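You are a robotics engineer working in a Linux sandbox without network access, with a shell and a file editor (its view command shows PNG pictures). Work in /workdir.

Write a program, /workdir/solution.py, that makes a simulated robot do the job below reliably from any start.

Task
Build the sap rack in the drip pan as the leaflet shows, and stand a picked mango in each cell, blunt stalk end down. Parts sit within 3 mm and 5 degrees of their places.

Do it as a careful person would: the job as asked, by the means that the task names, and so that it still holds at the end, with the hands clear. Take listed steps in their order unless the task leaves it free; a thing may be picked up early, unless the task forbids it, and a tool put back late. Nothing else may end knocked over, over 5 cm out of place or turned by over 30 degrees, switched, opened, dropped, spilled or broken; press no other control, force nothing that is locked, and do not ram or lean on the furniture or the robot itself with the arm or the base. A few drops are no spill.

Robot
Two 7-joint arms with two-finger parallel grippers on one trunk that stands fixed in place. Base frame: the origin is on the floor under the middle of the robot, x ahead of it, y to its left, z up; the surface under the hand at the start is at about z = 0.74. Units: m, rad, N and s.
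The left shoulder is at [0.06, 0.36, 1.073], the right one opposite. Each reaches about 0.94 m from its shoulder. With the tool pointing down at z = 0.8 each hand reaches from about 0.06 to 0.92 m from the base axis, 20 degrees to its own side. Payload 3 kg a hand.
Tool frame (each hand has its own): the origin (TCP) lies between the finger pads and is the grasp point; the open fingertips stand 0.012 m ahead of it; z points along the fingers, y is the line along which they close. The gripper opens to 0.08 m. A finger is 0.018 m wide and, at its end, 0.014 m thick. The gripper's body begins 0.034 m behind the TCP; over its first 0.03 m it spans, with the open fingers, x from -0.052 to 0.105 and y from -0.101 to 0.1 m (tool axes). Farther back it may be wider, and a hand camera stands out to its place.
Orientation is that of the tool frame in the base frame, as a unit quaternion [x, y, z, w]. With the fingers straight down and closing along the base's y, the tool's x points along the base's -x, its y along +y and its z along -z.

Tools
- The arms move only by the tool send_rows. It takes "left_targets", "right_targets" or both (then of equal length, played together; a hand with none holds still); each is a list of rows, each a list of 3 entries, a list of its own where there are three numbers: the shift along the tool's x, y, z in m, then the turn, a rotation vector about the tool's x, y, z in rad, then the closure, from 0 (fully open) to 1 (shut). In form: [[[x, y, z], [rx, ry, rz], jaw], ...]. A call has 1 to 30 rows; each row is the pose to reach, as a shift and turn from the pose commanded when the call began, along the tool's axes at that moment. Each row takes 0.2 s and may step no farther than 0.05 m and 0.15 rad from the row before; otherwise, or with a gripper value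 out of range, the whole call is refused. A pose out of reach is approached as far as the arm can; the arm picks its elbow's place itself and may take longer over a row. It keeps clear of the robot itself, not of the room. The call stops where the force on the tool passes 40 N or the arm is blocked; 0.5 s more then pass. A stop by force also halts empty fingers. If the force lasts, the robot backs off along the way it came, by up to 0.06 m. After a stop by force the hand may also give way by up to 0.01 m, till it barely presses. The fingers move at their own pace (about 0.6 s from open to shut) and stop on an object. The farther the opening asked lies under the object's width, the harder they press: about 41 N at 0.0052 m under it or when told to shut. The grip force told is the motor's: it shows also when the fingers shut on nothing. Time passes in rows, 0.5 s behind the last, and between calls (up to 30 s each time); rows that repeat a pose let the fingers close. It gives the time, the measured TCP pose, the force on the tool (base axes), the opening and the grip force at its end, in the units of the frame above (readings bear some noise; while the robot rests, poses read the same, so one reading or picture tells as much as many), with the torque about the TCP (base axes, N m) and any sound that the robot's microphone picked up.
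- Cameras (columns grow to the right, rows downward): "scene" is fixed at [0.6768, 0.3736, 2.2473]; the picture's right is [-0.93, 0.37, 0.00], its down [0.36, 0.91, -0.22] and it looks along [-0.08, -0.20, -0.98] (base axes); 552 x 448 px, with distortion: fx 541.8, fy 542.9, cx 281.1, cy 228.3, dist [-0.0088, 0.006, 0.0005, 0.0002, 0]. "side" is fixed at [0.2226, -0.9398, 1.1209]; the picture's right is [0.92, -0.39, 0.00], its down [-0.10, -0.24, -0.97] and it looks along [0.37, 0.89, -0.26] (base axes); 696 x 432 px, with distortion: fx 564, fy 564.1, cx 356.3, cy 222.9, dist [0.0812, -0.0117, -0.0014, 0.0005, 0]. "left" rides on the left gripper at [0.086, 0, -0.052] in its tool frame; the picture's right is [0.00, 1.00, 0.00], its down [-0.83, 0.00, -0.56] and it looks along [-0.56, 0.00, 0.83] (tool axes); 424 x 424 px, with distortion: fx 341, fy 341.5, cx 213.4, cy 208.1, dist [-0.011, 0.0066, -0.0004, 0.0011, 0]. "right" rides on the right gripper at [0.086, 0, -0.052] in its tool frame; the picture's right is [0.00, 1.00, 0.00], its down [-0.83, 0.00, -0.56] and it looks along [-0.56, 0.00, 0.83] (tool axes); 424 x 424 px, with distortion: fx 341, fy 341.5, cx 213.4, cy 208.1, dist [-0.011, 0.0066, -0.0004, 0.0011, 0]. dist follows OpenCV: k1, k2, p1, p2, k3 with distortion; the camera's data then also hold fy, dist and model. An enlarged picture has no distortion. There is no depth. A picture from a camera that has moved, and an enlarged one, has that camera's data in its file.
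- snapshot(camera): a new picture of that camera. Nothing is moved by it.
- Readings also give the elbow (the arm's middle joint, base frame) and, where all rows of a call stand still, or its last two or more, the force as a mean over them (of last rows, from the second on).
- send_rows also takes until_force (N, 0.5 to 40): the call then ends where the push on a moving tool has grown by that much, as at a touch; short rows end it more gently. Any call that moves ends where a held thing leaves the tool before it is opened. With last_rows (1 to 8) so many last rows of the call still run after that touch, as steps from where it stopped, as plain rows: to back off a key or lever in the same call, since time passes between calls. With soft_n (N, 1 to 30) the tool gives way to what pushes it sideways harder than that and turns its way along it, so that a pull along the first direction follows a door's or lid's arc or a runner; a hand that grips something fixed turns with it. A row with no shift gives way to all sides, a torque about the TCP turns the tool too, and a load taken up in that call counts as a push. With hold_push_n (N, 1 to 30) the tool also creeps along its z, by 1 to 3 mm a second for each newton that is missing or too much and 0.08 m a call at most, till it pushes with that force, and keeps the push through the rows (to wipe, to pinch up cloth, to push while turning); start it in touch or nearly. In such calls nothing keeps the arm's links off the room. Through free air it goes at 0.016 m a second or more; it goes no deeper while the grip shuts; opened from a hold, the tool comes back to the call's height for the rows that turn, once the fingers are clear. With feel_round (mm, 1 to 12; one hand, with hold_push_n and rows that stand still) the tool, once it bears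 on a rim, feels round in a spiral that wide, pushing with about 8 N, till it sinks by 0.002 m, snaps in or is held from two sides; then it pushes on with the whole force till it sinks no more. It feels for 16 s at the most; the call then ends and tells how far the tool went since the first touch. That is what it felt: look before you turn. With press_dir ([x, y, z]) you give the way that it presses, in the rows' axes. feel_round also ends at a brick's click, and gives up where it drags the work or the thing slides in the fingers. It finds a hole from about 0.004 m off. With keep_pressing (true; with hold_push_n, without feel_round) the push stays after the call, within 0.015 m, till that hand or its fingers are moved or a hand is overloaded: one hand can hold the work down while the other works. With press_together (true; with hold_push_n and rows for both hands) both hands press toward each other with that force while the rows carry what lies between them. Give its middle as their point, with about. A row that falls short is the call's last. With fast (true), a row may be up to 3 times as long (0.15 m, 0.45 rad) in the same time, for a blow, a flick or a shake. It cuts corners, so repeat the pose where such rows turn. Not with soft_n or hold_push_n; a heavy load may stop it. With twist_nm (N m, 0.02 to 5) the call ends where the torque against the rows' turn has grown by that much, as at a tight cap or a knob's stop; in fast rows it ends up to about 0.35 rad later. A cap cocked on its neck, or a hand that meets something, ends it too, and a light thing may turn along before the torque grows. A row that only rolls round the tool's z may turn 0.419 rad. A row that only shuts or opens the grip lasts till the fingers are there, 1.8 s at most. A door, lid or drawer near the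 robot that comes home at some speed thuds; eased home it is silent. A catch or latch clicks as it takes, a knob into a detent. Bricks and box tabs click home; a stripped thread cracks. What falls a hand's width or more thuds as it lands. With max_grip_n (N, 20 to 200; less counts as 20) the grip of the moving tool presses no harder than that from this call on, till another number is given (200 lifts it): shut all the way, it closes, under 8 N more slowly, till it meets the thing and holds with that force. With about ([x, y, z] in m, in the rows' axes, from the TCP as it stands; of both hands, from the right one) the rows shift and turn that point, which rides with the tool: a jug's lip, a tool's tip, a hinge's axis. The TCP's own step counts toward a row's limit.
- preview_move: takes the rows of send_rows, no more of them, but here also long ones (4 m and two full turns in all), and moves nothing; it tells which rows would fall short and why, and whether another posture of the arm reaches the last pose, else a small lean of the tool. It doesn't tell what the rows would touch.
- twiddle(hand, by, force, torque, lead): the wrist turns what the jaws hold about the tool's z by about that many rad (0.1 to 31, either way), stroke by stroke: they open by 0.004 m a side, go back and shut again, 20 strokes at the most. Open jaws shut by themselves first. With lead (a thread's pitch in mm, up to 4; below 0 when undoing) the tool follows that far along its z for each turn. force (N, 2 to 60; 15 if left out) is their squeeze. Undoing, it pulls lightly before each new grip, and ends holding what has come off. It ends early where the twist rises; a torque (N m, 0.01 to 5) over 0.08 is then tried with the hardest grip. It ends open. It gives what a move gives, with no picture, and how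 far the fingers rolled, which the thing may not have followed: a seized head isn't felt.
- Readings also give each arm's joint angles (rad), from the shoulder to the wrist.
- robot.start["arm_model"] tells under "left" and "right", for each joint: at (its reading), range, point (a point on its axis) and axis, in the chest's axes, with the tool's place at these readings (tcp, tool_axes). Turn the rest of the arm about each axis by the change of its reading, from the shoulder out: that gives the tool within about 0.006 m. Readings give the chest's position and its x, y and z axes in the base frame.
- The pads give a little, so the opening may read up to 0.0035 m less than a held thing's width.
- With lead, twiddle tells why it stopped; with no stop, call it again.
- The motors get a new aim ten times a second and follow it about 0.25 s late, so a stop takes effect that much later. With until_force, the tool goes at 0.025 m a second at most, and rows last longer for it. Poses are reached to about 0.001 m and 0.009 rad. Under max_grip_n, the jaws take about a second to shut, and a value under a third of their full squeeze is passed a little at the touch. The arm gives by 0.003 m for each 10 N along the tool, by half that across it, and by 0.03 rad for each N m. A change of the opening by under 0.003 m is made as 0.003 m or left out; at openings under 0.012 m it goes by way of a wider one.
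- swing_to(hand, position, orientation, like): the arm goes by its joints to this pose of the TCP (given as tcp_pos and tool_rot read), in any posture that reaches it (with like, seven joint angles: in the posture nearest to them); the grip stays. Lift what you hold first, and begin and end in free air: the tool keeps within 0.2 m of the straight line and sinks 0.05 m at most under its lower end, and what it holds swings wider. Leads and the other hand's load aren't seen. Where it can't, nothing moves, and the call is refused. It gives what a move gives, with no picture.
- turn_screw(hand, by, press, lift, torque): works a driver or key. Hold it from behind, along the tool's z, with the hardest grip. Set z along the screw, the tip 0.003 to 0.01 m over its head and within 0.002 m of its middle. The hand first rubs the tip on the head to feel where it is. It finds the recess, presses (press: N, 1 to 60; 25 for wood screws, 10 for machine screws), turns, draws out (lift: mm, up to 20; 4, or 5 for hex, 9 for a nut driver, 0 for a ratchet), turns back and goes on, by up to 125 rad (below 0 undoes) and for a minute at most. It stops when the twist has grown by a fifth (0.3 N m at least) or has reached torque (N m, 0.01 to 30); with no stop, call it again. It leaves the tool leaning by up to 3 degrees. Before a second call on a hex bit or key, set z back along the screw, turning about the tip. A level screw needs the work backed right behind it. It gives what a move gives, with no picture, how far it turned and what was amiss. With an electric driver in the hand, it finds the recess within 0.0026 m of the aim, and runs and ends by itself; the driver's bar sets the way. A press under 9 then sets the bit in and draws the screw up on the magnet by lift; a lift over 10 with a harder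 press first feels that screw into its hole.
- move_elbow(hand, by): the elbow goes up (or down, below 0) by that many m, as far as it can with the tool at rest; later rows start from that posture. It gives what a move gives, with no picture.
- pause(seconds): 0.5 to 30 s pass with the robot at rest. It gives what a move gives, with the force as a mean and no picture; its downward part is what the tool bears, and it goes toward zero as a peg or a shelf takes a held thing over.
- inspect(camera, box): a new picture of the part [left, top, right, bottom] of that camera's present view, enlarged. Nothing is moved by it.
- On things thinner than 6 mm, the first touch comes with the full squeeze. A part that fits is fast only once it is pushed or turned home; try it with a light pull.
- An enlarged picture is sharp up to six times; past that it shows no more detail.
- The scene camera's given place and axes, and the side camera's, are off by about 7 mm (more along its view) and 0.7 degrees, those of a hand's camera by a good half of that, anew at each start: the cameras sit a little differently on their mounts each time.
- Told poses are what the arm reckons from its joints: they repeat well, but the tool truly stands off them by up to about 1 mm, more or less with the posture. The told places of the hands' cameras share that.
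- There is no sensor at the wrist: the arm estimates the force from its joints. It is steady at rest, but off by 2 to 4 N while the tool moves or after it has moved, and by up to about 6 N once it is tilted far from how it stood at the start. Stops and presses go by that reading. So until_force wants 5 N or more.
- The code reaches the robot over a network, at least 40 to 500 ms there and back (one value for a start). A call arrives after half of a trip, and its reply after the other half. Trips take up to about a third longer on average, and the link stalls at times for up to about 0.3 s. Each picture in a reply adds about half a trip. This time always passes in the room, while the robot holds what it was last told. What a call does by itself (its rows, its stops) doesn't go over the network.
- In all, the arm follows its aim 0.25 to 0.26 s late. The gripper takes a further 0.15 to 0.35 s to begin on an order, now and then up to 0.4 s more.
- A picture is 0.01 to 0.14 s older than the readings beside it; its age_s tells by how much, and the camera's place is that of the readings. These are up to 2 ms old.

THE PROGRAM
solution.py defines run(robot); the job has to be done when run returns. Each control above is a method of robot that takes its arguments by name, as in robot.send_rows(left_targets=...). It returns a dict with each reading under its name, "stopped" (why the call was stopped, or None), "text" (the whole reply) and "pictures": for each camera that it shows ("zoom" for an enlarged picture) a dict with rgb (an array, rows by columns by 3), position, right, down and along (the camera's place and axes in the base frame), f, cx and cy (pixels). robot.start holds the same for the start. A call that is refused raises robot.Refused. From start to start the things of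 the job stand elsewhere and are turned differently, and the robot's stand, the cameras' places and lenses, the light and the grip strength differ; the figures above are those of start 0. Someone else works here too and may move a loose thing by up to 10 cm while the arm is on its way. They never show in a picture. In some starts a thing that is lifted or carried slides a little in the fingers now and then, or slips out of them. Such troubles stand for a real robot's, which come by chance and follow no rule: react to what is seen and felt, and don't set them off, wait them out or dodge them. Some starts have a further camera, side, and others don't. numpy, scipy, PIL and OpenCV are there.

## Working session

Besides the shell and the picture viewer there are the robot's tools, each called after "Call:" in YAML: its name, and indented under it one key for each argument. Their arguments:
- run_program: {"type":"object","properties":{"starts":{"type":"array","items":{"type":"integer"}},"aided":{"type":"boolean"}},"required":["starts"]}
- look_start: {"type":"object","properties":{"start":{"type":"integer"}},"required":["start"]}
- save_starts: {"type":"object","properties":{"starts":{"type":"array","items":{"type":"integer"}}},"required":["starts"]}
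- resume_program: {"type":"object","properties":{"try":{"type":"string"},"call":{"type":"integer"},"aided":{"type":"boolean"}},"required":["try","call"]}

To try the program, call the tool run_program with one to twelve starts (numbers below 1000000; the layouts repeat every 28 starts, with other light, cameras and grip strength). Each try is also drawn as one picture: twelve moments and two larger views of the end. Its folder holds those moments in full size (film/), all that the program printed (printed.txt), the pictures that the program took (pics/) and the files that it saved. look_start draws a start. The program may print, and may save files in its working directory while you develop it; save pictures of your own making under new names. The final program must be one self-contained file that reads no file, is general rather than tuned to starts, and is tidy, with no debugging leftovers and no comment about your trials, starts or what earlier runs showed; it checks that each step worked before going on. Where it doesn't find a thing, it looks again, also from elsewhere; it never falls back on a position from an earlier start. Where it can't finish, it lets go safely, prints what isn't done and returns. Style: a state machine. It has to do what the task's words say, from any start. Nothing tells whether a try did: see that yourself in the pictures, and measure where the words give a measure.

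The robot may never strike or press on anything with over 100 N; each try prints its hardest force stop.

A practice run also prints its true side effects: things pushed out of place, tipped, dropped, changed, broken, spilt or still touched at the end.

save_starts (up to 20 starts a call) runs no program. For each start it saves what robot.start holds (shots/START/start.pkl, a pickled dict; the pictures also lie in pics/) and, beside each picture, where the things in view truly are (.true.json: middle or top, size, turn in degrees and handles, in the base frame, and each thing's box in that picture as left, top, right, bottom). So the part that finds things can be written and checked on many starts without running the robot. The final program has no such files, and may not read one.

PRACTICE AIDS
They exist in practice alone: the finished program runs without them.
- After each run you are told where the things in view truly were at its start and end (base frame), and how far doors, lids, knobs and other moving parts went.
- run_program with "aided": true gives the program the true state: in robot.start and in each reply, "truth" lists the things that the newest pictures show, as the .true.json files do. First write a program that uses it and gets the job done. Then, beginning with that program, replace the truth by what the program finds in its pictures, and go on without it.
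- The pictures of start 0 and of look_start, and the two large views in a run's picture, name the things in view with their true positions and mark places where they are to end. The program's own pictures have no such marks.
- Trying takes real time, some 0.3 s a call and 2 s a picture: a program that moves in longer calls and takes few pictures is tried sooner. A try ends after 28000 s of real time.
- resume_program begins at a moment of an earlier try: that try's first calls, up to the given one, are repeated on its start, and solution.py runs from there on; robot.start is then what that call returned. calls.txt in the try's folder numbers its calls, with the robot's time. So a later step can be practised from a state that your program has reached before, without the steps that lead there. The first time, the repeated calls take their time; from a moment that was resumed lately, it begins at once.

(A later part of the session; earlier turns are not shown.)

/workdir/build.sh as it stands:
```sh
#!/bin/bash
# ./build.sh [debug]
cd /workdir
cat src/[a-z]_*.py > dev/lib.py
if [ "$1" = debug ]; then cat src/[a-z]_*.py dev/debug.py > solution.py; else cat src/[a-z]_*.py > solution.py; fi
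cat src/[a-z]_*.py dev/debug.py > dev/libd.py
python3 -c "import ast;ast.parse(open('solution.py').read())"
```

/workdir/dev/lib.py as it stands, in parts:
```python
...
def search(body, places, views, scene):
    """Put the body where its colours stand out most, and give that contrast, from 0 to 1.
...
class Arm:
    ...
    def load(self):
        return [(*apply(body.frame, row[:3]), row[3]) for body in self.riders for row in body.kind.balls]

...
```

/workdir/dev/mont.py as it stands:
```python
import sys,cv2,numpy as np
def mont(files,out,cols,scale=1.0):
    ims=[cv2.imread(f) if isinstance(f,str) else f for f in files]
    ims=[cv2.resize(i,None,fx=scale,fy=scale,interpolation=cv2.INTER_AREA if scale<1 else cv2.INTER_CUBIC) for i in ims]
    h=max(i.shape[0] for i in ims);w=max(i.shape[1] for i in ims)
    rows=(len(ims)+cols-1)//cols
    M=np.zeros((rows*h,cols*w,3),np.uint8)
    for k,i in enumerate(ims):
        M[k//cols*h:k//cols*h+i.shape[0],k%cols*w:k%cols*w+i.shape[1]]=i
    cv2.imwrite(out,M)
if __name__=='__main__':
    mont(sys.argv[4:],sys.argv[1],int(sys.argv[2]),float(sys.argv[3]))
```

Call:
run_program:
  starts: [48,49,50,51,52,53,54,55,56,103,111,113]
  aided: false

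```text
start 48: the program ran to its end; ended at 855 s after 566 calls; force stops 0; side effects: none; picture: runs/048_start48/film.png
truly, at the start (base frame, m): drip pan middle [0.495, 0.075, 0.753], turned 166.0 degrees; end plate middle [0.532, -0.234, 0.795], turned 5.0 degrees; end plate middle [0.536, -0.276, 0.795], turned 5.0 degrees; cell divider middle [0.521, -0.108, 0.766], turned 5.0 degrees; cell divider middle [0.525, -0.15, 0.766], turned 5.0 degrees; cell divider middle [0.529, -0.192, 0.766], turned 5.0 degrees; bearer rod middle [0.595, 0.393, 0.761], turned -87.0 degrees; side rail middle [0.68, 0.397, 0.766], turned -87.0 degrees; bearer rod middle [0.637, 0.395, 0.761], turned -87.0 degrees; side rail middle [0.722, 0.399, 0.766], turned -87.0 degrees; picked mango middle [0.667, -0.165, 0.763], turned -11.0 degrees; picked mango middle [0.689, -0.264, 0.763], turned -5.0 degrees; picked mango middle [0.578, -0.365, 0.763], turned 4.0 degrees; picked mango middle [0.717, 0.119, 0.763], turned -89.0 degrees; rail rest middle [0.659, 0.396, 0.751], turned -87.0 degrees; plate stand middle [0.529, -0.192, 0.75], turned -85.0 degrees
truly, at the end (base frame, m): drip pan middle [0.495, 0.075, 0.753], turned 166.0 degrees; end plate middle [0.361, 0.108, 0.792], turned 76.0 degrees; end plate middle [0.629, 0.041, 0.792], turned 76.0 degrees; cell divider middle [0.428, 0.092, 0.821], turned 76.0 degrees; cell divider middle [0.495, 0.075, 0.821], turned 76.0 degrees; cell divider middle [0.562, 0.058, 0.821], turned 76.0 degrees; bearer rod middle [0.499, 0.092, 0.784], turned -14.0 degrees; side rail middle [0.487, 0.041, 0.821], turned -14.0 degrees; bearer rod middle [0.49, 0.058, 0.784], turned -14.0 degrees; side rail middle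 [0.504, 0.109, 0.821], turned -14.0 degrees; picked mango middle [0.528, 0.068, 0.84], turned 32.0 degrees; picked mango middle [0.597, 0.054, 0.841], turned -69.0 degrees; picked mango middle [0.389, 0.103, 0.839], turned -1.0 degrees; picked mango middle [0.46, 0.086, 0.838], turned -39.0 degrees
The rack is built and the mangoes stand in it.

start 49: the program ran to its end; ended at 1243 s after 668 calls; force stops 0; side effects: none; picture: runs/048_start49/film.png
truly, at the start (base frame, m): drip pan middle [0.544, 0.008, 0.753], turned -110.0 degrees; end plate middle [0.473, -0.371, 0.795], turned -13.0 degrees; end plate middle [0.463, -0.412, 0.795], turned -13.0 degrees; cell divider middle [0.502, -0.249, 0.766], turned -13.0 degrees; cell divider middle [0.492, -0.289, 0.766], turned -13.0 degrees; cell divider middle [0.482, -0.33, 0.766], turned -13.0 degrees; bearer rod middle [0.624, 0.372, 0.761], turned -109.0 degrees; side rail middle [0.704, 0.345, 0.766], turned -109.0 degrees; bearer rod middle [0.663, 0.359, 0.761], turned -109.0 degrees; side rail middle [0.743, 0.331, 0.766], turned -109.0 degrees; picked mango middle [0.688, -0.239, 0.763], turned -8.0 degrees; picked mango middle [0.711, -0.332, 0.763], turned 2.0 degrees; picked mango middle [0.63, -0.451, 0.763], turned -9.0 degrees; picked mango middle [0.731, -0.106, 0.763], turned -92.0 degrees; plate stand middle [0.482, -0.33, 0.75], turned -103.0 degrees; rail rest middle [0.684, 0.352, 0.751], turned -109.0 degrees
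truly, at the end (base frame, m): drip pan middle [0.544, 0.008, 0.753], turned -110.0 degrees; end plate middle [0.496, -0.122, 0.792], turned 160.0 degrees; end plate middle [0.59, 0.138, 0.792], turned -20.0 degrees; cell divider middle [0.566, 0.074, 0.821], turned 161.0 degrees; cell divider middle [0.519, -0.056, 0.822], turned -19.0 degrees; cell divider middle [0.543, 0.009, 0.821], turned -19.0 degrees; bearer rod middle [0.559, 0.002, 0.784], turned -110.0 degrees; side rail middle [0.575, -0.003, 0.821], turned -110.0 degrees; bearer rod middle [0.526, 0.014, 0.784], turned -110.0 degrees; side rail middle [0.51, 0.02, 0.821], turned -110.0 degrees; picked mango middle [0.534, -0.023, 0.838], turned -147.0 degrees; picked mango middle [0.502, -0.081, 0.838], turned -38.0 degrees; picked mango middle [0.558, 0.044, 0.839], turned -97.0 degrees; picked mango middle [0.577, 0.105, 0.84], turned 161.0 degrees
grasp: a thing has slipped out of the fingers
The rack is built and the mangoes stand in it.

start 50: the program ran to its end; ended at 958 s after 575 calls; force stops 0; side effects: none; picture: runs/048_start50/film.png
truly, at the start (base frame, m): drip pan middle [0.437, 0.149, 0.753], turned 179.0 degrees; end plate middle [0.523, -0.188, 0.795], turned 8.0 degrees; end plate middle [0.529, -0.23, 0.795], turned 8.0 degrees; cell divider middle [0.506, -0.063, 0.766], turned 8.0 degrees; cell divider middle [0.512, -0.105, 0.766], turned 8.0 degrees; cell divider middle [0.517, -0.147, 0.766], turned 8.0 degrees; bearer rod middle [0.406, 0.446, 0.761], turned -88.0 degrees; side rail middle [0.49, 0.448, 0.766], turned -88.0 degrees; bearer rod middle [0.448, 0.447, 0.761], turned -88.0 degrees; side rail middle [0.532, 0.449, 0.766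], turned -88.0 degrees; picked mango middle [0.715, -0.125, 0.763], turned -2.0 degrees; picked mango middle [0.673, -0.22, 0.763], turned 3.0 degrees; picked mango middle [0.572, -0.353, 0.763], turned 22.0 degrees; picked mango middle [0.718, 0.03, 0.763], turned -83.0 degrees; plate stand middle [0.517, -0.147, 0.75], turned -82.0 degrees; rail rest middle [0.469, 0.447, 0.751], turned -88.0 degrees
truly, at the end (base frame, m): drip pan middle [0.437, 0.149, 0.753], turned 179.0 degrees; end plate middle [0.299, 0.149, 0.792], turned -90.0 degrees; end plate middle [0.575, 0.148, 0.792], turned 90.0 degrees; cell divider middle [0.506, 0.148, 0.821], turned 90.0 degrees; cell divider middle [0.368, 0.149, 0.821], turned 90.0 degrees; cell divider middle [0.437, 0.149, 0.821], turned 90.0 degrees; bearer rod middle [0.437, 0.131, 0.784], turned 0.0 degrees; side rail middle [0.437, 0.114, 0.821], turned 0.0 degrees; bearer rod middle [0.438, 0.166, 0.784], turned 0.0 degrees; side rail middle [0.437, 0.183, 0.821], turned 0.0 degrees; picked mango middle [0.539, 0.15, 0.84], turned 37.0 degrees; picked mango middle [0.471, 0.151, 0.84], turned 45.0 degrees; picked mango middle [0.327, 0.15, 0.839], turned 24.0 degrees; picked mango middle [0.396, 0.151, 0.839], turned 14.0 degrees
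The rack is built and the mangoes stand in it.

start 51: the program ran to its end; ended at 976 s after 584 calls; force stops 0; side effects: none; picture: runs/048_start51/film.png
truly, at the start (base frame, m): drip pan middle [0.524, -0.066, 0.753], turned 18.0 degrees; end plate middle [0.618, -0.376, 0.795], turned 35.0 degrees; end plate middle [0.643, -0.411, 0.795], turned 35.0 degrees; cell divider middle [0.546, -0.273, 0.766], turned 35.0 degrees; cell divider middle [0.57, -0.308, 0.766], turned 35.0 degrees; cell divider middle [0.594, -0.342, 0.766], turned 35.0 degrees; bearer rod middle [0.59, 0.308, 0.761], turned -79.0 degrees; side rail middle [0.673, 0.324, 0.766], turned -79.0 degrees; bearer rod middle [0.632, 0.316, 0.761], turned -79.0 degrees; side rail middle [0.715, 0.332, 0.766], turned -79.0 degrees; picked mango middle [0.797, -0.265, 0.763], turned 12.0 degrees; picked mango middle [0.779, -0.369, 0.763], turned -18.0 degrees; picked mango middle [0.778, -0.499, 0.763], turned 18.0 degrees; picked mango middle [0.767, -0.126, 0.763], turned -78.0 degrees; rail rest middle [0.653, 0.32, 0.751], turned -79.0 degrees
truly, at the end (base frame, m): drip pan middle [0.524, -0.066, 0.753], turned 18.0 degrees; end plate middle [0.393, -0.111, 0.792], turned 108.0 degrees; end plate middle [0.655, -0.023, 0.792], turned 109.0 degrees; cell divider middle [0.458, -0.089, 0.821], turned 109.0 degrees; cell divider middle [0.524, -0.067, 0.821], turned 108.0 degrees; cell divider middle [0.59, -0.045, 0.821], turned 109.0 degrees; bearer rod middle [0.516, -0.051, 0.784], turned -162.0 degrees; side rail middle [0.535, -0.1, 0.821], turned -162.0 degrees; bearer rod middle [0.529, -0.084, 0.784], turned -162.0 degrees; side rail middle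 [0.513, -0.035, 0.821], turned -162.0 degrees; picked mango middle [0.494, -0.078, 0.838], turned -150.0 degrees; picked mango middle [0.561, -0.055, 0.838], turned -157.0 degrees; picked mango middle [0.429, -0.102, 0.838], turned 149.0 degrees; picked mango middle [0.627, -0.034, 0.838], turned -172.0 degrees
The rack is built and the mangoes stand in it.

start 52: the program ran to its end; ended at 999 s after 623 calls; force stops 0; side effects: none; picture: runs/048_start52/film.png
truly, at the start (base frame, m): drip pan middle [0.591, 0.156, 0.753], turned -99.0 degrees; end plate middle [0.485, -0.221, 0.795], turned -29.0 degrees; end plate middle [0.465, -0.257, 0.795], turned -29.0 degrees; cell divider middle [0.547, -0.111, 0.766], turned -29.0 degrees; cell divider middle [0.527, -0.148, 0.766], turned -29.0 degrees; cell divider middle [0.506, -0.184, 0.766], turned -29.0 degrees; bearer rod middle [0.603, 0.53, 0.761], turned -93.0 degrees; side rail middle [0.687, 0.526, 0.766], turned -93.0 degrees; bearer rod middle [0.645, 0.528, 0.761], turned -93.0 degrees; side rail middle [0.729, 0.524, 0.766], turned -93.0 degrees; picked mango middle [0.764, -0.029, 0.763], turned 8.0 degrees; picked mango middle [0.755, -0.133, 0.763], turned 3.0 degrees; picked mango middle [0.691, -0.293, 0.763], turned 3.0 degrees; picked mango middle [0.745, 0.167, 0.763], turned -100.0 degrees; plate stand middle [0.506, -0.184, 0.75], turned -119.0 degrees
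truly, at the end (base frame, m): drip pan middle [0.591, 0.156, 0.753], turned -99.0 degrees; end plate middle [0.613, 0.292, 0.792], turned -9.0 degrees; end plate middle [0.569, 0.02, 0.792], turned 171.0 degrees; cell divider middle [0.59, 0.156, 0.822], turned -9.0 degrees; cell divider middle [0.601, 0.224, 0.822], turned -9.0 degrees; cell divider middle [0.58, 0.088, 0.822], turned -9.0 degrees; bearer rod middle [0.608, 0.152, 0.784], turned -99.0 degrees; side rail middle [0.625, 0.151, 0.822], turned -99.0 degrees; bearer rod middle [0.573, 0.158, 0.784], turned -99.0 degrees; side rail middle [0.556, 0.161, 0.821], turned -99.0 degrees; picked mango middle [0.579, 0.051, 0.841], turned 151.0 degrees; picked mango middle [0.603, 0.26, 0.841], turned 20.0 degrees; picked mango middle [0.599, 0.191, 0.84], turned -69.0 degrees; picked mango middle [0.587, 0.124, 0.839], turned -69.0 degrees
The rack is built and the mangoes stand in it.

start 53: the program ran to its end; ended at 927 s after 609 calls; force stops 0; side effects: none; picture: runs/048_start53/film.png
truly, at the start (base frame, m): drip pan middle [0.453, 0.008, 0.753], turned -32.0 degrees; end plate middle [0.503, -0.307, 0.795], turned -17.0 degrees; end plate middle [0.491, -0.347, 0.795], turned -17.0 degrees; cell divider middle [0.538, -0.186, 0.766], turned -17.0 degrees; cell divider middle [0.526, -0.226, 0.766], turned -17.0 degrees; cell divider middle [0.515, -0.266, 0.766], turned -17.0 degrees; bearer rod middle [0.58, 0.434, 0.761], turned -99.0 degrees; side rail middle [0.663, 0.421, 0.766], turned -99.0 degrees; bearer rod middle [0.621, 0.428, 0.761], turned -99.0 degrees; side rail middle [0.705, 0.415, 0.766], turned -99.0 degrees; picked mango middle [0.724,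 -0.162, 0.763], turned 12.0 degrees; picked mango middle [0.676, -0.266, 0.763], turned -6.0 degrees; picked mango middle [0.767, -0.367, 0.763], turned 4.0 degrees; picked mango middle [0.7, 0.094, 0.763], turned -66.0 degrees; plate stand middle [0.515, -0.266, 0.75], turned -107.0 degrees; rail rest middle [0.643, 0.424, 0.751], turned -99.0 degrees
truly, at the end (base frame, m): drip pan middle [0.453, 0.008, 0.753], turned -32.0 degrees; end plate middle [0.569, -0.066, 0.792], turned 58.0 degrees; end plate middle [0.336, 0.082, 0.792], turned 58.0 degrees; cell divider middle [0.511, -0.028, 0.822], turned 58.0 degrees; cell divider middle [0.394, 0.045, 0.822], turned 58.0 degrees; cell divider middle [0.452, 0.008, 0.822], turned 58.0 degrees; bearer rod middle [0.444, -0.007, 0.784], turned -32.0 degrees; side rail middle [0.471, 0.038, 0.822], turned -32.0 degrees; bearer rod middle [0.461, 0.023, 0.784], turned -32.0 degrees; side rail middle [0.434, -0.021, 0.821], turned -32.0 degrees; picked mango middle [0.544, -0.044, 0.841], turned -131.0 degrees; picked mango middle [0.418, 0.031, 0.839], turned -19.0 degrees; picked mango middle [0.477, -0.005, 0.839], turned -21.0 degrees; picked mango middle [0.367, 0.065, 0.84], turned 31.0 degrees
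The rack is built and the mangoes stand in it.

start 54: the program ran to its end; ended at 1169 s after 729 calls; force stops 0; side effects: none; picture: runs/048_start54/film.png
truly, at the start (base frame, m): drip pan middle [0.583, 0.016, 0.753], turned 17.0 degrees; end plate middle [0.527, -0.329, 0.795], turned -1.0 degrees; end plate middle [0.526, -0.371, 0.795], turned -1.0 degrees; cell divider middle [0.529, -0.203, 0.766], turned -1.0 degrees; cell divider middle [0.529, -0.245, 0.766], turned -1.0 degrees; cell divider middle [0.528, -0.287, 0.766], turned -1.0 degrees; bearer rod middle [0.524, 0.344, 0.761], turned -109.0 degrees; side rail middle [0.604, 0.317, 0.766], turned -109.0 degrees; bearer rod middle [0.564, 0.331, 0.761], turned -109.0 degrees; side rail middle [0.644, 0.303, 0.766], turned -109.0 degrees; picked mango middle [0.859, -0.266, 0.763], turned 35.0 degrees; picked mango middle [0.689, -0.269, 0.763], turned -16.0 degrees; picked mango middle [0.814, -0.455, 0.763], turned -23.0 degrees; picked mango middle [0.855, 0.036, 0.763], turned -107.0 degrees; plate stand middle [0.528, -0.287, 0.75], turned -91.0 degrees; rail rest middle [0.584, 0.324, 0.751], turned -109.0 degrees
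truly, at the end (base frame, m): drip pan middle [0.583, 0.016, 0.753], turned 17.0 degrees; end plate middle [0.451, -0.025, 0.792], turned 107.0 degrees; end plate middle [0.715, 0.056, 0.792], turned 107.0 degrees; cell divider middle [0.65, 0.036, 0.822], turned 107.0 degrees; cell divider middle [0.583, 0.016, 0.822], turned 107.0 degrees; cell divider middle [0.517, -0.005, 0.822], turned 107.0 degrees; bearer rod middle [0.589, -0.001, 0.784], turned -163.0 degrees; side rail middle [0.573, 0.049, 0.821], turned -163.0 degrees; bearer rod middle [0.578, 0.032, 0.784], turned -163.0 degrees; side rail middle [0.594, -0.017, 0.822], turned -163.0 degrees; picked mango middle [0.557, 0.006, 0.839], turned -152.0 degrees; picked mango middle [0.62, 0.024, 0.838], turned 160.0 degrees; picked mango middle [0.686, 0.048, 0.838], turned -156.0 degrees; picked mango middle [0.484, -0.021, 0.841], turned 107.0 degrees
grasp: a thing has slipped out of the fingers
grasp: a thing has slipped out of the fingers
The rack is built and the mangoes stand in it.

start 55: the program ran to its end; ended at 1270 s after 670 calls; force stops 0; side effects: none; picture: runs/048_start55/film.png
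truly, at the start (base frame, m): drip pan middle [0.433, 0.12, 0.753], turned -161.0 degrees; end plate middle [0.414, -0.194, 0.795], turned 12.0 degrees; end plate middle [0.422, -0.235, 0.795], turned 12.0 degrees; cell divider middle [0.388, -0.07, 0.766], turned 12.0 degrees; cell divider middle [0.396, -0.112, 0.766], turned 12.0 degrees; cell divider middle [0.405, -0.153, 0.766], turned 12.0 degrees; bearer rod middle [0.623, 0.395, 0.761], turned -76.0 degrees; side rail middle [0.705, 0.415, 0.766], turned -76.0 degrees; bearer rod middle [0.663, 0.405, 0.761], turned -76.0 degrees; side rail middle [0.746, 0.425, 0.766], turned -76.0 degrees; picked mango middle [0.668, -0.094, 0.763], turned -14.0 degrees; picked mango middle [0.719, -0.212, 0.763], turned -6.0 degrees; picked mango middle [0.568, -0.325, 0.763], turned 24.0 degrees; picked mango middle [0.724, 0.068, 0.763], turned -60.0 degrees; rail rest middle [0.684, 0.41, 0.751], turned -76.0 degrees; plate stand middle [0.405, -0.153, 0.75], turned -78.0 degrees
truly, at the end (base frame, m): drip pan middle [0.433, 0.12, 0.753], turned -161.0 degrees; end plate middle [0.302, 0.077, 0.792], turned 109.0 degrees; end plate middle [0.564, 0.165, 0.792], turned 109.0 degrees; cell divider middle [0.368, 0.098, 0.821], turned 109.0 degrees; cell divider middle [0.499, 0.143, 0.821], turned 109.0 degrees; cell divider middle [0.433, 0.12, 0.821], turned 108.0 degrees; bearer rod middle [0.439, 0.104, 0.784], turned -161.0 degrees; side rail middle [0.444, 0.088, 0.821], turned -161.0 degrees; bearer rod middle [0.429, 0.138, 0.784], turned 19.0 degrees; side rail middle [0.422, 0.153, 0.821], turned 19.0 degrees; picked mango middle [0.329, 0.087, 0.839], turned 29.0 degrees; picked mango middle [0.464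, 0.133, 0.839], turned 47.0 degrees; picked mango middle [0.398, 0.111, 0.839], turned 44.0 degrees; picked mango middle [0.53, 0.152, 0.838], turned 62.0 degrees
grasp: a thing has slipped out of the fingers
The rack is built and the mangoes stand in it.

start 56: the program ran to its end; ended at 1405 s after 766 calls; force stops 0; side effects: none; picture: runs/048_start56/film.png
truly, at the start (base frame, m): drip pan middle [0.527, 0.002, 0.753], turned 78.0 degrees; end plate middle [0.5, -0.352, 0.795], turned 35.0 degrees; end plate middle [0.524, -0.386, 0.795], turned 35.0 degrees; cell divider middle [0.428, -0.249, 0.766], turned 35.0 degrees; cell divider middle [0.452, -0.283, 0.766], turned 35.0 degrees; cell divider middle [0.476, -0.318, 0.766], turned 35.0 degrees; bearer rod middle [0.566, 0.362, 0.761], turned -88.0 degrees; side rail middle [0.65, 0.365, 0.766], turned -88.0 degrees; bearer rod middle [0.608, 0.364, 0.761], turned -88.0 degrees; side rail middle [0.692, 0.367, 0.766], turned -88.0 degrees; picked mango middle [0.695, -0.232, 0.763], turned 1.0 degrees; picked mango middle [0.677, -0.324, 0.763], turned -5.0 degrees; picked mango middle [0.732, -0.422, 0.763], turned 17.0 degrees; picked mango middle [0.688, 0.05, 0.763], turned -91.0 degrees; plate stand middle [0.476, -0.318, 0.75], turned -55.0 degrees; rail rest middle [0.629, 0.364, 0.751], turned -88.0 degrees
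truly, at the end (base frame, m): drip pan middle [0.527, 0.002, 0.753], turned 78.0 degrees; end plate middle [0.556, 0.137, 0.792], turned -12.0 degrees; end plate middle [0.498, -0.133, 0.792], turned -12.0 degrees; cell divider middle [0.512, -0.065, 0.821], turned 168.0 degrees; cell divider middle [0.541, 0.069, 0.821], turned 167.0 degrees; cell divider middle [0.527, 0.002, 0.821], turned 168.0 degrees; bearer rod middle [0.51, 0.005, 0.784], turned 78.0 degrees; side rail middle [0.493, 0.009, 0.821], turned 78.0 degrees; bearer rod middle [0.544, -0.002, 0.784], turned 78.0 degrees; side rail middle [0.561, -0.005, 0.821], turned -102.0 degrees; picked mango middle [0.508, -0.099, 0.839], turned -75.0 degrees; picked mango middle [0.537, 0.041, 0.839], turned -84.0 degrees; picked mango middle [0.55, 0.102, 0.84], turned -35.0 degrees; picked mango middle [0.525, -0.034, 0.839], turned 169.0 degrees
grasp: a thing has slipped out of the fingers
carry: a thing has slipped out of the fingers
The rack is built and the mangoes stand in it.

start 103: the program ran to its end; ended at 1222 s after 615 calls; force stops 0; side effects: none; picture: runs/048_start103/film.png
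truly, at the start (base frame, m): drip pan middle [0.609, 0.08, 0.753], turned -100.0 degrees; end plate middle [0.639, -0.294, 0.795], turned -2.0 degrees; end plate middle [0.637, -0.336, 0.795], turned -2.0 degrees; cell divider middle [0.644, -0.168, 0.766], turned -2.0 degrees; cell divider middle [0.642, -0.21, 0.766], turned -2.0 degrees; cell divider middle [0.64, -0.252, 0.766], turned -2.0 degrees; bearer rod middle [0.694, 0.425, 0.761], turned -99.0 degrees; side rail middle [0.777, 0.412, 0.766], turned -99.0 degrees; bearer rod middle [0.735, 0.419, 0.761], turned -99.0 degrees; side rail middle [0.819, 0.405, 0.766], turned -99.0 degrees; picked mango middle [0.788, -0.101, 0.763], turned -20.0 degrees; picked mango middle [0.814, -0.193, 0.763], turned 0.0 degrees; picked mango middle [0.933, -0.298, 0.763], turned 34.0 degrees; picked mango middle [0.758, 0.144, 0.763], turned -89.0 degrees; plate stand middle [0.64, -0.252, 0.75], turned -92.0 degrees; rail rest middle [0.757, 0.415, 0.751], turned -99.0 degrees
truly, at the end (base frame, m): drip pan middle [0.609, 0.08, 0.753], turned -100.0 degrees; end plate middle [0.587, -0.056, 0.792], turned -9.0 degrees; end plate middle [0.632, 0.216, 0.792], turned 171.0 degrees; cell divider middle [0.621, 0.148, 0.822], turned 171.0 degrees; cell divider middle [0.609, 0.08, 0.822], turned 171.0 degrees; cell divider middle [0.598, 0.012, 0.822], turned 171.0 degrees; bearer rod middle [0.592, 0.082, 0.784], turned -99.0 degrees; side rail middle [0.644, 0.074, 0.822], turned -99.0 degrees; bearer rod middle [0.627, 0.077, 0.784], turned -99.0 degrees; side rail middle [0.575, 0.085, 0.821], turned -99.0 degrees; picked mango middle [0.597, -0.026, 0.841], turned 167.0 degrees; picked mango middle [0.606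, 0.046, 0.84], turned -18.0 degrees; picked mango middle [0.617, 0.113, 0.84], turned -25.0 degrees; picked mango middle [0.624, 0.182, 0.84], turned 150.0 degrees
The rack is built and the mangoes stand in it.

start 111: the program ran to its end; ended at 944 s after 574 calls; force stops 0; side effects: none; picture: runs/048_start111/film.png
truly, at the start (base frame, m): drip pan middle [0.433, 0.12, 0.753], turned -161.0 degrees; end plate middle [0.414, -0.194, 0.795], turned 12.0 degrees; end plate middle [0.422, -0.235, 0.795], turned 12.0 degrees; cell divider middle [0.388, -0.07, 0.766], turned 12.0 degrees; cell divider middle [0.396, -0.112, 0.766], turned 12.0 degrees; cell divider middle [0.405, -0.153, 0.766], turned 12.0 degrees; bearer rod middle [0.623, 0.395, 0.761], turned -76.0 degrees; side rail middle [0.705, 0.415, 0.766], turned -76.0 degrees; bearer rod middle [0.663, 0.405, 0.761], turned -76.0 degrees; side rail middle [0.746, 0.425, 0.766], turned -76.0 degrees; picked mango middle [0.668, -0.094, 0.763], turned -14.0 degrees; picked mango middle [0.719, -0.212, 0.763], turned -6.0 degrees; picked mango middle [0.568, -0.325, 0.763], turned 24.0 degrees; picked mango middle [0.724, 0.068, 0.763], turned -60.0 degrees; rail rest middle [0.684, 0.41, 0.751], turned -76.0 degrees; plate stand middle [0.405, -0.153, 0.75], turned -78.0 degrees
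truly, at the end (base frame, m): drip pan middle [0.433, 0.12, 0.753], turned -161.0 degrees; end plate middle [0.302, 0.077, 0.792], turned 108.0 degrees; end plate middle [0.564, 0.166, 0.792], turned 109.0 degrees; cell divider middle [0.368, 0.099, 0.822], turned 108.0 degrees; cell divider middle [0.434, 0.121, 0.822], turned 108.0 degrees; cell divider middle [0.498, 0.143, 0.822], turned 109.0 degrees; bearer rod middle [0.438, 0.104, 0.784], turned -161.0 degrees; side rail middle [0.444, 0.088, 0.821], turned -161.0 degrees; bearer rod middle [0.427, 0.138, 0.784], turned 19.0 degrees; side rail middle [0.422, 0.154, 0.822], turned 19.0 degrees; picked mango middle [0.335, 0.098, 0.837], turned -83.0 degrees; picked mango middle [0.459, 0.132, 0.839], turned 27.0 degrees; picked mango middle [0.399, 0.115, 0.84], turned -43.0 degrees; picked mango middle [0.533, 0.161, 0.841], turned -93.0 degrees
The rack is built and the mangoes stand in it.

start 113: the program ran to its end; ended at 1059 s after 615 calls; force stops 0; side effects: none; picture: runs/048_start113/film.png
truly, at the start (base frame, m): drip pan middle [0.602, -0.063, 0.753], turned -98.0 degrees; end plate middle [0.513, -0.416, 0.795], turned -19.0 degrees; end plate middle [0.499, -0.455, 0.795], turned -19.0 degrees; cell divider middle [0.554, -0.297, 0.766], turned -19.0 degrees; cell divider middle [0.54, -0.336, 0.766], turned -19.0 degrees; cell divider middle [0.526, -0.376, 0.766], turned -19.0 degrees; bearer rod middle [0.688, 0.311, 0.761], turned -74.0 degrees; side rail middle [0.769, 0.334, 0.766], turned -74.0 degrees; bearer rod middle [0.728, 0.323, 0.761], turned -74.0 degrees; side rail middle [0.81, 0.345, 0.766], turned -74.0 degrees; picked mango middle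 [0.77, -0.259, 0.763], turned 3.0 degrees; picked mango middle [0.711, -0.374, 0.763], turned -5.0 degrees; picked mango middle [0.691, -0.48, 0.763], turned -13.0 degrees; picked mango middle [0.773, -0.113, 0.763], turned -59.0 degrees; plate stand middle [0.526, -0.376, 0.75], turned -109.0 degrees; rail rest middle [0.749, 0.329, 0.751], turned -74.0 degrees
truly, at the end (base frame, m): drip pan middle [0.602, -0.063, 0.753], turned -98.0 degrees; end plate middle [0.584, -0.2, 0.792], turned -8.0 degrees; end plate middle [0.621, 0.074, 0.792], turned 172.0 degrees; cell divider middle [0.593, -0.131, 0.822], turned -8.0 degrees; cell divider middle [0.611, 0.006, 0.822], turned -8.0 degrees; cell divider middle [0.602, -0.063, 0.822], turned -8.0 degrees; bearer rod middle [0.62, -0.066, 0.784], turned -98.0 degrees; side rail middle [0.568, -0.058, 0.821], turned -98.0 degrees; bearer rod middle [0.585, -0.061, 0.784], turned -98.0 degrees; side rail middle [0.637, -0.068, 0.822], turned -97.0 degrees; picked mango middle [0.594, -0.169, 0.84], turned 137.0 degrees; picked mango middle [0.601, -0.096, 0.84], turned -71.0 degrees; picked mango middle [0.611, -0.027, 0.839], turned -102.0 degrees; picked mango middle [0.617, 0.034, 0.837], turned 107.0 degrees
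The rack is built and the mangoes stand in it.
```

```bash
cd /workdir; ./build.sh; python3 dev/rp.py 048 | sed -E 's/(pla|rod|rai|div)[0-9][lr] ?//g; s/\([^)]*\)//g' | cut -c1-900
```

```text
048_start48 {f106 pla 0.38 1,0,-0,-0,-0,0} ~ins man3r L2 man2l L2 man1l {f226 man 0.78 0,-0,-3,-0,0,1} L2 man0r L4

048_start49 <[58] lost send_rows [ 462. -411.  964.] > !![58] a thing has slipped out of the fingers!! {f165 pla 0.76 -0,0,3,-0,0,-0} {f175 rod 0.86 3,-0,-1,-0,-0,0} ~ins ~ins ~ins man3l L3 man2r {f273 man 0.91 1,-0,-3,-0,1,1} L1 man1r L4 man0r {f301 man 0.63 -1,-1,-3,2,0,1} L12

048_start50 ~ins man0r L3 man1l L2 man2l L1 man3l L2

048_start51 {f126 rod 0.76 3,-0,-0,-0,0,0} man3r {f194 man 0.71 -0,-1,-3,2,1,2} L6 man2r L5 man1r {f224 man 0.80 0,-0,-2,-4,0,2} {f228 man 0.58 2,0,1,-1,6,0} L2 man0r {f238 man 0.89 0,-0,-4,-4,1,1} L3

048_start52 manNl ~lay ~ins man3l {f190 man 0.73 0,0,-3,-3,5,1} man3l L5 man2r L3 man1l L1 man0l {f234 man 0.93 3,0,-3,2,-0,0} {f238 man 0.76 -0,0,4,1,-3,0} L4

048_start53 divNr {f136 rod 0.72 3,0,0,-0,-0,-0} {f194 div 0.14 -0,-0,-5,1,-5,0} {f195 div 0.11 -1,-0,-2,0,2,-0} man3l {f210 man 0.80 1,-0,-3,-2,0,0} L2 man2r {f228 man 0.37 0,-0,-0,0,0,-0} {f229 man 0.37 0,-0,0,0,0,0} {f230 man 0.37 0,-0,-0,0,0,-0} L3 man1r {f240 man 0.78 1,0,-3,1,4,3} L3 man0r L5

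048_start54 manNl {f130 rod 0.86 3,0,-1,-0,0,0} <[249] lost send_rows [643. 302. 872.] > !![249] a thing has slipped out of the fingers!! <[458] lost send_rows [ 529. -246.  801.] > !![458] a thing has slipped out of the fingers!! man3r L3 man2r {f332 man 0.53 0,-1,-2,1,12,1} man2r L3 man1r L3 man0l L3

048_start55 ~ins <[338] lost send_rows [ 396. -112.  860.] > !![338] a thing has slipped out of the fingers!! <[374] rescue right cell divider cost 3.9> man0r {f273 man 0.84 2,1,-4,1,1,3} L2 man1r {f285 man 0.69 3,0,-4,2,3,4} man1r {f293 man 0.69 2,0,4,1,8,-0} L1 man2l {f301 man 0.58 1,-0,-4,-1,3,0} L2 man3l {f317 man 0.73 8,1,-1,4,-2,-3} {f318 man 0.80 0,-0,-0,4,0,-0} {f319 man 0.79 1,1,-1,5,1,-3} man3l man3l L2

048_start56 manNr ~lay <[126] lost send_rows [ 501. -352.  954.] > !![126] a thing has slipped out of the fingers!! <[160] rescue right end plate cost 0.2> <[196] lost swing_to [ 518.   85. 1055.] thud> !![196] a thing has slipped out of the fingers!! <[232] rescue right end plate cost 0.7> man3r {f310 man 0.79 1,0,-3,-2,1,-0} L1 man2r L3 man1l L4 man0r L3

048_start103 manNl ~lay ~ins man3l L1 man2r {f206 man 0.92 1,0,-3,-3,0,-1} L3 man1r {f216 man 0.75 1,-0,-3,-2,1,0} L2 man0r L6

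048_start111 ~ins man0l ref[422] ref[422] ref[423] L12 man1r {f220 man 0.59 2,-0,-4,2,1,-0} L2 man2l {f232 man 0.72 1,-0,-3,0,0,1} L2 man3l {f248 man 0.72 4,1,-3,2,0,1} L5

048_start113 divNr ~ins man3r {f205 man 0.83 4,1,-3,3,0,1} man3r {f207 man 0.71 -0,-0,0,5,0,-1} {f209 man 0.71 -0,-0,0,5,0,-1} L4 man2r {f223 man 0.83 1,-0,-3,-1,1,1} L5 man1r L3 man0r {f251 man 0.69 1,2,-1,4,-0,0} {f253 man 0.72 1,2,2,4,-0,0} L10
```

```bash
cd /workdir; grep -n "fit19[2-8] \|stopped" runs/048_start53/debug.txt | cut -c1-200; python3 dev/mont.py /tmp/m.png 1 1 runs/048_start53/dbg/194.png runs/048_start53/dbg/195.png; grep -n -B3 -A2 "stopped" runs/048_start49/debug.txt | cut -c1-170 | sed -n 1,40p
```

```text
360:[392] fit192 cell divider share 0.97 moved [-0.03 -0.42 -0.01 -0.91 -0.    0.04] at [ 526.59 -225.08  748.66] -16.6
367:[410] fit193 drip pan share 0.82 moved [ 0.07  0.24 -0.07 -0.04  0.04 -0.05] at [452.36   7.78 739.62] 147.6
368:[410] fit194 cell divider share 0.14 moved [-0.1  -0.28 -5.29  0.65 -4.78  0.02] at [394.62  44.13 927.91] 58.0
369:[410] fit195 cell divider share 0.11 moved [-0.9  -0.07 -2.2   0.03  1.51 -0.1 ] at [394.28  43.5  925.65] 57.9
370:[410] fit196 cell divider share 0.96 moved [ 2.36 -0.09 -0.28 -0.08 -3.58  0.06] at [394.96  45.05 917.83] 58.1
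375:[417] fit197 drip pan share 0.84 moved [-0.52 -0.48  0.12  0.01  0.05  0.11] at [453.06   7.9  739.74] 147.7
376:[417] fit198 cell divider share 0.91 moved [ 0.15 -0.02 -0.39 -0.11  0.1   0.  ] at [394.44  44.95 932.74] 57.8
437-[452] == insert cpu 130s real 846s
438-[455] fit242 drip pan share 0.80 moved [ 0.04 -0.61  0.07  0.01 -0.02 -0.04] at [544.6    7.6  739.84] 70.4
439-[455] fit243 cell divider share 1.00 moved [-0.08 -0.02 -0.13 -0.02  0.17  0.01] at [567.57  72.96 847.72] 160.5
440:[459] stopped: stopped in row 14 (left hand): the force on the tool changed by as much as was asked; the commanded pose now l
441-[459] left at [568.3  72.5 847.3] F [ 0.3 -1.2  1.2] w 0.0045 g 34.1
442-[463] fit244 drip pan share 0.76 moved [ 0.33  0.09 -0.08  0.1  -0.02  0.08] at [544.63   7.94 739.76] 70.4
443-[463] fit245 cell divider share 0.97 moved [-0.   -0.02 -0.05 -0.02  0.01  0.01] at [567.86  72.73 848.27] 160.2
444:[467] stopped: stopped in row 13 (left hand): the force on the tool changed by as much as was asked; the commanded pose now l
445-[467] left at [566.6  73.5 847.9] F [ 0.4 -2.7  1.2] w 0.0045 g 34.5
446-[471] fit246 drip pan share 0.72 moved [-0.08  1.05 -0.26 -0.06  0.01  0.14] at [543.61   8.22 739.5 ] 70.6
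447-[471] fit247 cell divider share 0.99 moved [-0.03 -0.02 -0.01 -0.03  0.07 -0.01] at [567.78  73.07 847.26] 160.5
448:[475] stopped: stopped in row 13 (left hand): the force on the tool changed by as much as was asked; the commanded pose now l
449-[475] left at [567.8  72.6 848.3] F [ 0.6 -0.6  1.8] w 0.0045 g 33.8
450-[479] fit248 drip pan share 0.75 moved [-0.09 -0.65 -0.2   0.06  0.01  0.  ] at [544.2    7.92 739.31] 70.6
```

View /tmp/m.png

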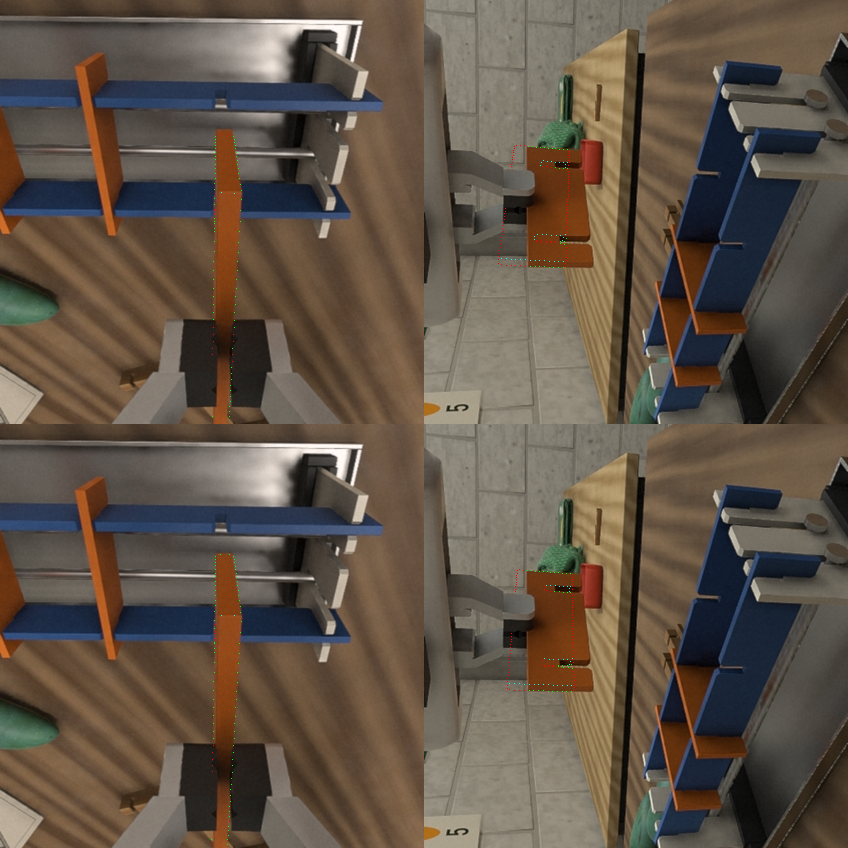

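```bash
cd /workdir; sed -n 428,470p runs/048_start49/debug.txt | cut -c1-150; grep "SEAT" runs/048_start49/debug.txt | cut -c1-120 | head -12; python3 - <<'E'
import pickle, numpy as np
np.set_printoptions(precision=1, suppress=True)
st, log = pickle.load(open('runs/048_start49/log.pkl','rb'))
for n in (458,459,466,467,474,475,482,483,484):
    c,k,r = log[n-1]; print(n, c, np.array(r.get('left_tcp_pos',0))*1e3, r.get('left_force'), r.get('left_wrist_torque'), (r.get('stopped') or '')[70:330])
E
```

```text
[433] fit239 cell divider share 1.00 moved [-0.03  0.04 -0.06  0.08  0.02  0.01] at [ 501.67 -248.47  748.4 ] -13.4
[433] == grasp cpu 128s real 827s
[437] left at [ 501.4 -248.9  777.1] F [ 0.6 -0.5  1.6] w 0.0154 g 0.0
[441] left at [ 501.4 -248.8  776.7] F [ 0.1 -2.6 -0.3] w 0.0045 g 33.6
[442] left at [ 502.3 -248.1  801.8] F [ 1.1 -2.7 -1.4] w 0.0045 g 33.3
[443] == carry cpu 128s real 831s
[449] right at [ 300.2 -579.8 1180.2] F [ 1.1 -0.2  0.9] w 0.0797 g 0.1
[452] fit240 drip pan share 0.86 moved [-0.2   0.1  -0.12  0.08 -0.05  0.17] at [544.01   7.76 739.77] 70.4
[452] fit241 cell divider share 0.97 moved [-0.03 -0.02 -0.75  0.04 -0.    0.1 ] at [567.27  72.58 933.05] 160.0
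[452] == insert cpu 130s real 846s
[455] fit242 drip pan share 0.80 moved [ 0.04 -0.61  0.07  0.01 -0.02 -0.04] at [544.6    7.6  739.84] 70.4
[455] fit243 cell divider share 1.00 moved [-0.08 -0.02 -0.13 -0.02  0.17  0.01] at [567.57  72.96 847.72] 160.5
[459] stopped: stopped in row 14 (left hand): the force on the tool changed by as much as was asked; the commanded pose now l
[459] left at [568.3  72.5 847.3] F [ 0.3 -1.2  1.2] w 0.0045 g 34.1
[463] fit244 drip pan share 0.76 moved [ 0.33  0.09 -0.08  0.1  -0.02  0.08] at [544.63   7.94 739.76] 70.4
[463] fit245 cell divider share 0.97 moved [-0.   -0.02 -0.05 -0.02  0.01  0.01] at [567.86  72.73 848.27] 160.2
[467] stopped: stopped in row 13 (left hand): the force on the tool changed by as much as was asked; the commanded pose now l
[467] left at [566.6  73.5 847.9] F [ 0.4 -2.7  1.2] w 0.0045 g 34.5
[471] fit246 drip pan share 0.72 moved [-0.08  1.05 -0.26 -0.06  0.01  0.14] at [543.61   8.22 739.5 ] 70.6
[471] fit247 cell divider share 0.99 moved [-0.03 -0.02 -0.01 -0.03  0.07 -0.01] at [567.78  73.07 847.26] 160.5
[475] stopped: stopped in row 13 (left hand): the force on the tool changed by as much as was asked; the commanded pose now l
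[475] left at [567.8  72.6 848.3] F [ 0.6 -0.6  1.8] w 0.0045 g 33.8
[479] fit248 drip pan share 0.75 moved [-0.09 -0.65 -0.2   0.06  0.01  0.  ] at [544.2    7.92 739.31] 70.6
[479] fit249 cell divider share 0.97 moved [-0.04 -0.02  0.06 -0.03  0.09  0.01] at [566.08  73.56 846.51] 160.3
[483] left at [566.   73.6 832.4] F [ 3.1 -1.5  4.2] w 0.0045 g 34.1
[483] == release cpu 134s real 885s
[484] left at [565.   73.2 831.8] F [-0.1 -1.   1.8] w 0.0144 g 0.0
[485] left at [565.1  73.8 871.8] F [ 0.  -2.5 -0.2] w 0.0144 g 0.0
[486] == check cpu 134s real 887s
[491] fit250 drip pan share 0.85 moved [ 0.03  0.95 -0.03 -0.24 -0.   -0.31] at [543.31   8.26 739.28] 70.3
[491] fit251 cell divider share 0.98 moved [ 0.46 -0.36 -0.21 -0.19 -0.18  0.49] at [566.1   73.74 803.09] 160.8
[491] fit252 cell divider share 1.00 moved [ 0.37 -0.29 -0.14 -0.1  -0.13  0.45] at [566.16  73.65 803.16] 160.7
[491] fit253 cell divider share 1.00 moved [ 0.01  0.    0.01  0.01 -0.    0.  ] at [566.09  73.75 803.1 ] 160.8
[491] == choose cpu 136s real 898s
[491] plan left mango seat 3 cost 2.6 lean 20 x -19 camx -0.9 az 90 [-0.01  0.4   0.16  1.96  1.11  1.45  0.87]
[491] == approach cpu 148s real 951s
[492] left at [ 507.2   49.4 1002.2] F [ 0.8 -1.9  0.6] w 0.0646 g 0.1
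[495] fit254 mango share 1.00 moved [-0.86 -0.03  0.04 -0.   -0.2  -0.05] at [ 730.66 -105.78  763.64] -92.4
[495] fit255 mango share 1.00 moved [ 0.01 -0.   -0.05 -0.   -0.1   0.02] at [ 730.65 -105.79  763.59] -92.4
[497] fit256 mango share 0.89 moved [ 0.89  0.09  0.05 -0.01  0.03  0.04] at [ 730.71 -106.68  763.75] -92.3
[497] fit257 mango share 0.89 moved [-0.03  0.    0.03 -0.01  0.02  0.  ] at [ 730.71 -106.64  763.77] -92.3
[497] == grasp cpu 149s real 957s
[501] left at [732.2 -88.1 762.6] F [ 0.  -1.3 -0.6] w 0.0646 g 0.1
[225] SEAT bearer rod 0 [-0.   -0.01 -0.13] [0.13 0.  ]
[264] SEAT bearer rod 1 [ 0.   -0.    0.42] [0.01 0.  ]
[533] SEAT mango 3 [ 0.28 -1.45 -3.01] [2.51 5.18]
[578] SEAT mango 2 [ 0.61 -1.2  -2.59] [ 1.37 41.84]
[619] SEAT mango 1 [ 1.18 -1.43 -5.6 ] [ 3.63 72.15]
[659] SEAT mango 0 [ 5.12 12.09 -6.45] [11.81 70.77]
[667] SEAT mango 3 [-0.63 -0.88 -3.86] [5.92 6.23]
[667] SEAT mango 2 [ 4.59 -1.17 -4.77] [ 5.05 41.57]
[667] SEAT mango 1 [ 1.27 -2.24 -5.7 ] [ 2.83 77.52]
[667] SEAT mango 0 [ 5.48 11.78 -6.19] [11.45 70.62]
458 send_rows [568.   72.7 873.1] [0.3, -1.6, 2.9] [0.14, -0.28, -0.11] 
459 send_rows [568.3  72.5 847.3] [0.3, -1.2, 1.2] [0.14, -0.06, -0.26] h as was asked; the commanded pose now lies on the row's line, as far along as the tool got
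466 send_rows [566.9  73.  873.7] [1.4, -2.3, 0.2] [0.07, 0.01, -0.15] 
467 send_rows [566.6  73.5 847.9] [0.4, -2.7, 1.2] [0.17, -0.1, -0.27] h as was asked; the commanded pose now lies on the row's line, as far along as the tool got
474 send_rows [568.   72.5 872.3] [0.1, -0.9, 2.5] [-0.01, -0.36, -0.21] 
475 send_rows [567.8  72.6 848.3] [0.6, -0.6, 1.8] [0.02, -0.09, -0.18] h as was asked; the commanded pose now lies on the row's line, as far along as the tool got
482 send_rows [565.7  73.3 872. ] [1.4, -1.6, 2.8] [0.09, -0.11, -0.08] 
483 send_rows [566.   73.6 832.4] [3.1, -1.5, 4.2] [-0.02, -0.23, 0.15] 
484 send_rows [565.   73.2 831.8] [-0.1, -1.0, 1.8] [0.05, -0.21, -0.04] 
```

```bash
cd /workdir; cat > dev/p3.py <<'E'
import glob, re, numpy as np
rows = []
for f in sorted(glob.glob('runs/0[2-9]*/debug.txt')):
    if int(f[5:8]) < 26: continue
    p = None; sh = 0
    for l in open(f):
        m = re.search(r'plan \w+ mango seat (\d) cost ([\d.]+) lean (-?\d+) x (-?\d+) camx (\S+) az (-?\d+)', l)
        if m: p = [int(m[1]), int(m[3]), int(m[6]) % 360, float(m[5])]
        m = re.search(r'mango in pan \[([^]]*)\] axis \[([^]]*)\] lean (\d+)', l)
        if m and p: rows.append(p + [int(m[3])] + [float(x) for x in m[2].split()][:2] + [f[5:16]]); p = None
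print(len(rows))
for a in range(0, 360, 15):
    L = sorted(r[4] for r in rows if abs(r[2] - a) < 8)
    if L: print(a, len(L), 'med', np.median(L), 'top', L[-6:])
print([r for r in rows if r[4] >= 12])
E
python3 dev/p3.py
```

```text
285
0 17 med 4.0 top [5, 6, 7, 7, 12, 14]
15 2 med 1.5 top [1, 2]
45 5 med 16.0 top [2, 16, 16, 16, 16]
90 14 med 5.0 top [5, 6, 6, 7, 7, 8]
105 3 med 7.0 top [6, 7, 8]
135 16 med 2.0 top [3, 3, 3, 3, 4, 6]
165 4 med 2.0 top [2, 2, 2, 4]
180 20 med 2.5 top [3, 3, 6, 6, 10, 13]
195 4 med 7.5 top [1, 2, 13, 13]
210 1 med 11.0 top [11]
225 16 med 16.0 top [17, 17, 17, 17, 19, 20]
240 1 med 13.0 top [13]
255 8 med 5.5 top [5, 5, 6, 6, 7, 18]
270 30 med 4.0 top [6, 6, 7, 8, 10, 10]
285 6 med 5.0 top [3, 4, 5, 5, 5, 6]
300 1 med 5.0 top [5]
315 113 med 2.0 top [4, 4, 4, 5, 7, 7]
330 7 med 2.0 top [1, 2, 2, 3, 3, 3]
345 17 med 3.0 top [3, 4, 4, 4, 12, 13]
[[2, 26, 225, 0.9, 16, -0.21, 0.18, '026_start10'], [1, 26, 225, 0.9, 15, -0.21, 0.16, '026_start10'], [2, 48, 225, 0.7, 17, -0.22, 0.18, '026_start11'], [1, 26, 225, 0.9, 15, -0.2, 0.15, '026_start11'], [2, 26, 225, 0.9, 17, -0.25, 0.16, '026_start13'], [1, 26, 225, 0.9, 16, -0.2, 0.18, '026_start13'], [0, 14, 240, 1.0, 13, -0.17, 0.16, '026_start13'], [3, 48, 45, 0.7, 16, 0.21, -0.16, '026_start16'], [3, 48, 225, 0.7, 17, -0.21, 0.2, '026_start2/'], [2, 26, 225, 0.9, 13, -0.18, 0.14, '026_start2/'], [1, 26, 225, 0.9, 16, -0.23, 0.16, '026_start2/'], [0, 26, 225, 0.9, 17, -0.25, 0.16, '026_start2/'], [3, 48, 45, 0.7, 16, 0.23, -0.15, '026_start8/'], [1, 27, 195, 0.9, 13, 0.0, 0.23, '027_start39'], [2, 26, 45, 0.9, 16, 0.22, -0.17, '028_start35'], [1, 48, 45, 0.7, 16, 0.24, -0.13, '028_start45'], [2, 26, 225, 0.9, 19, -0.22, 0.23, '029_start34'], [0, 26, 225, 0.9, 15, -0.23, 0.13, '029_start34'],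 [2, 26, 225, 0.9, 20, -0.26, 0.22, '029_start62'], [0, 26, 225, 0.9, 16, -0.24, 0.13, '029_start62'], [1, 26, 225, 0.9, 17, -0.23, 0.17, '029_start90'], [0, 26, 195, 0.9, 13, 0.04, 0.22, '029_start90'], [3, 5, 180, -1.0, 13, 0.01, 0.22, '034_start57'], [2, 10, 345, 1.0, 13, -0.04, -0.23, '040_start91'], [1, 10, 0, 1.0, 14, -0.12, -0.22, '040_start91'], [0, 38, 255, 0.8, 18, -0.26, 0.16, '041_start99'], [0, 10, 0, 1.0, 12, -0.05, -0.21, '048_start11'], [0, 10, 345, 1.0, 12, -0.09, -0.18, '048_start49']]
```

```bash
cd /workdir; ./build.sh; awk 'length>120{print FILENAME": "FNR": "$0}' solution.py; grep -c "debug\|pickle\|open(\|truth" solution.py; md5sum solution.py; cp -r src /tmp/src_049
```

```text
0
534b2035bc40758c8edf175ed0416365  solution.py
```

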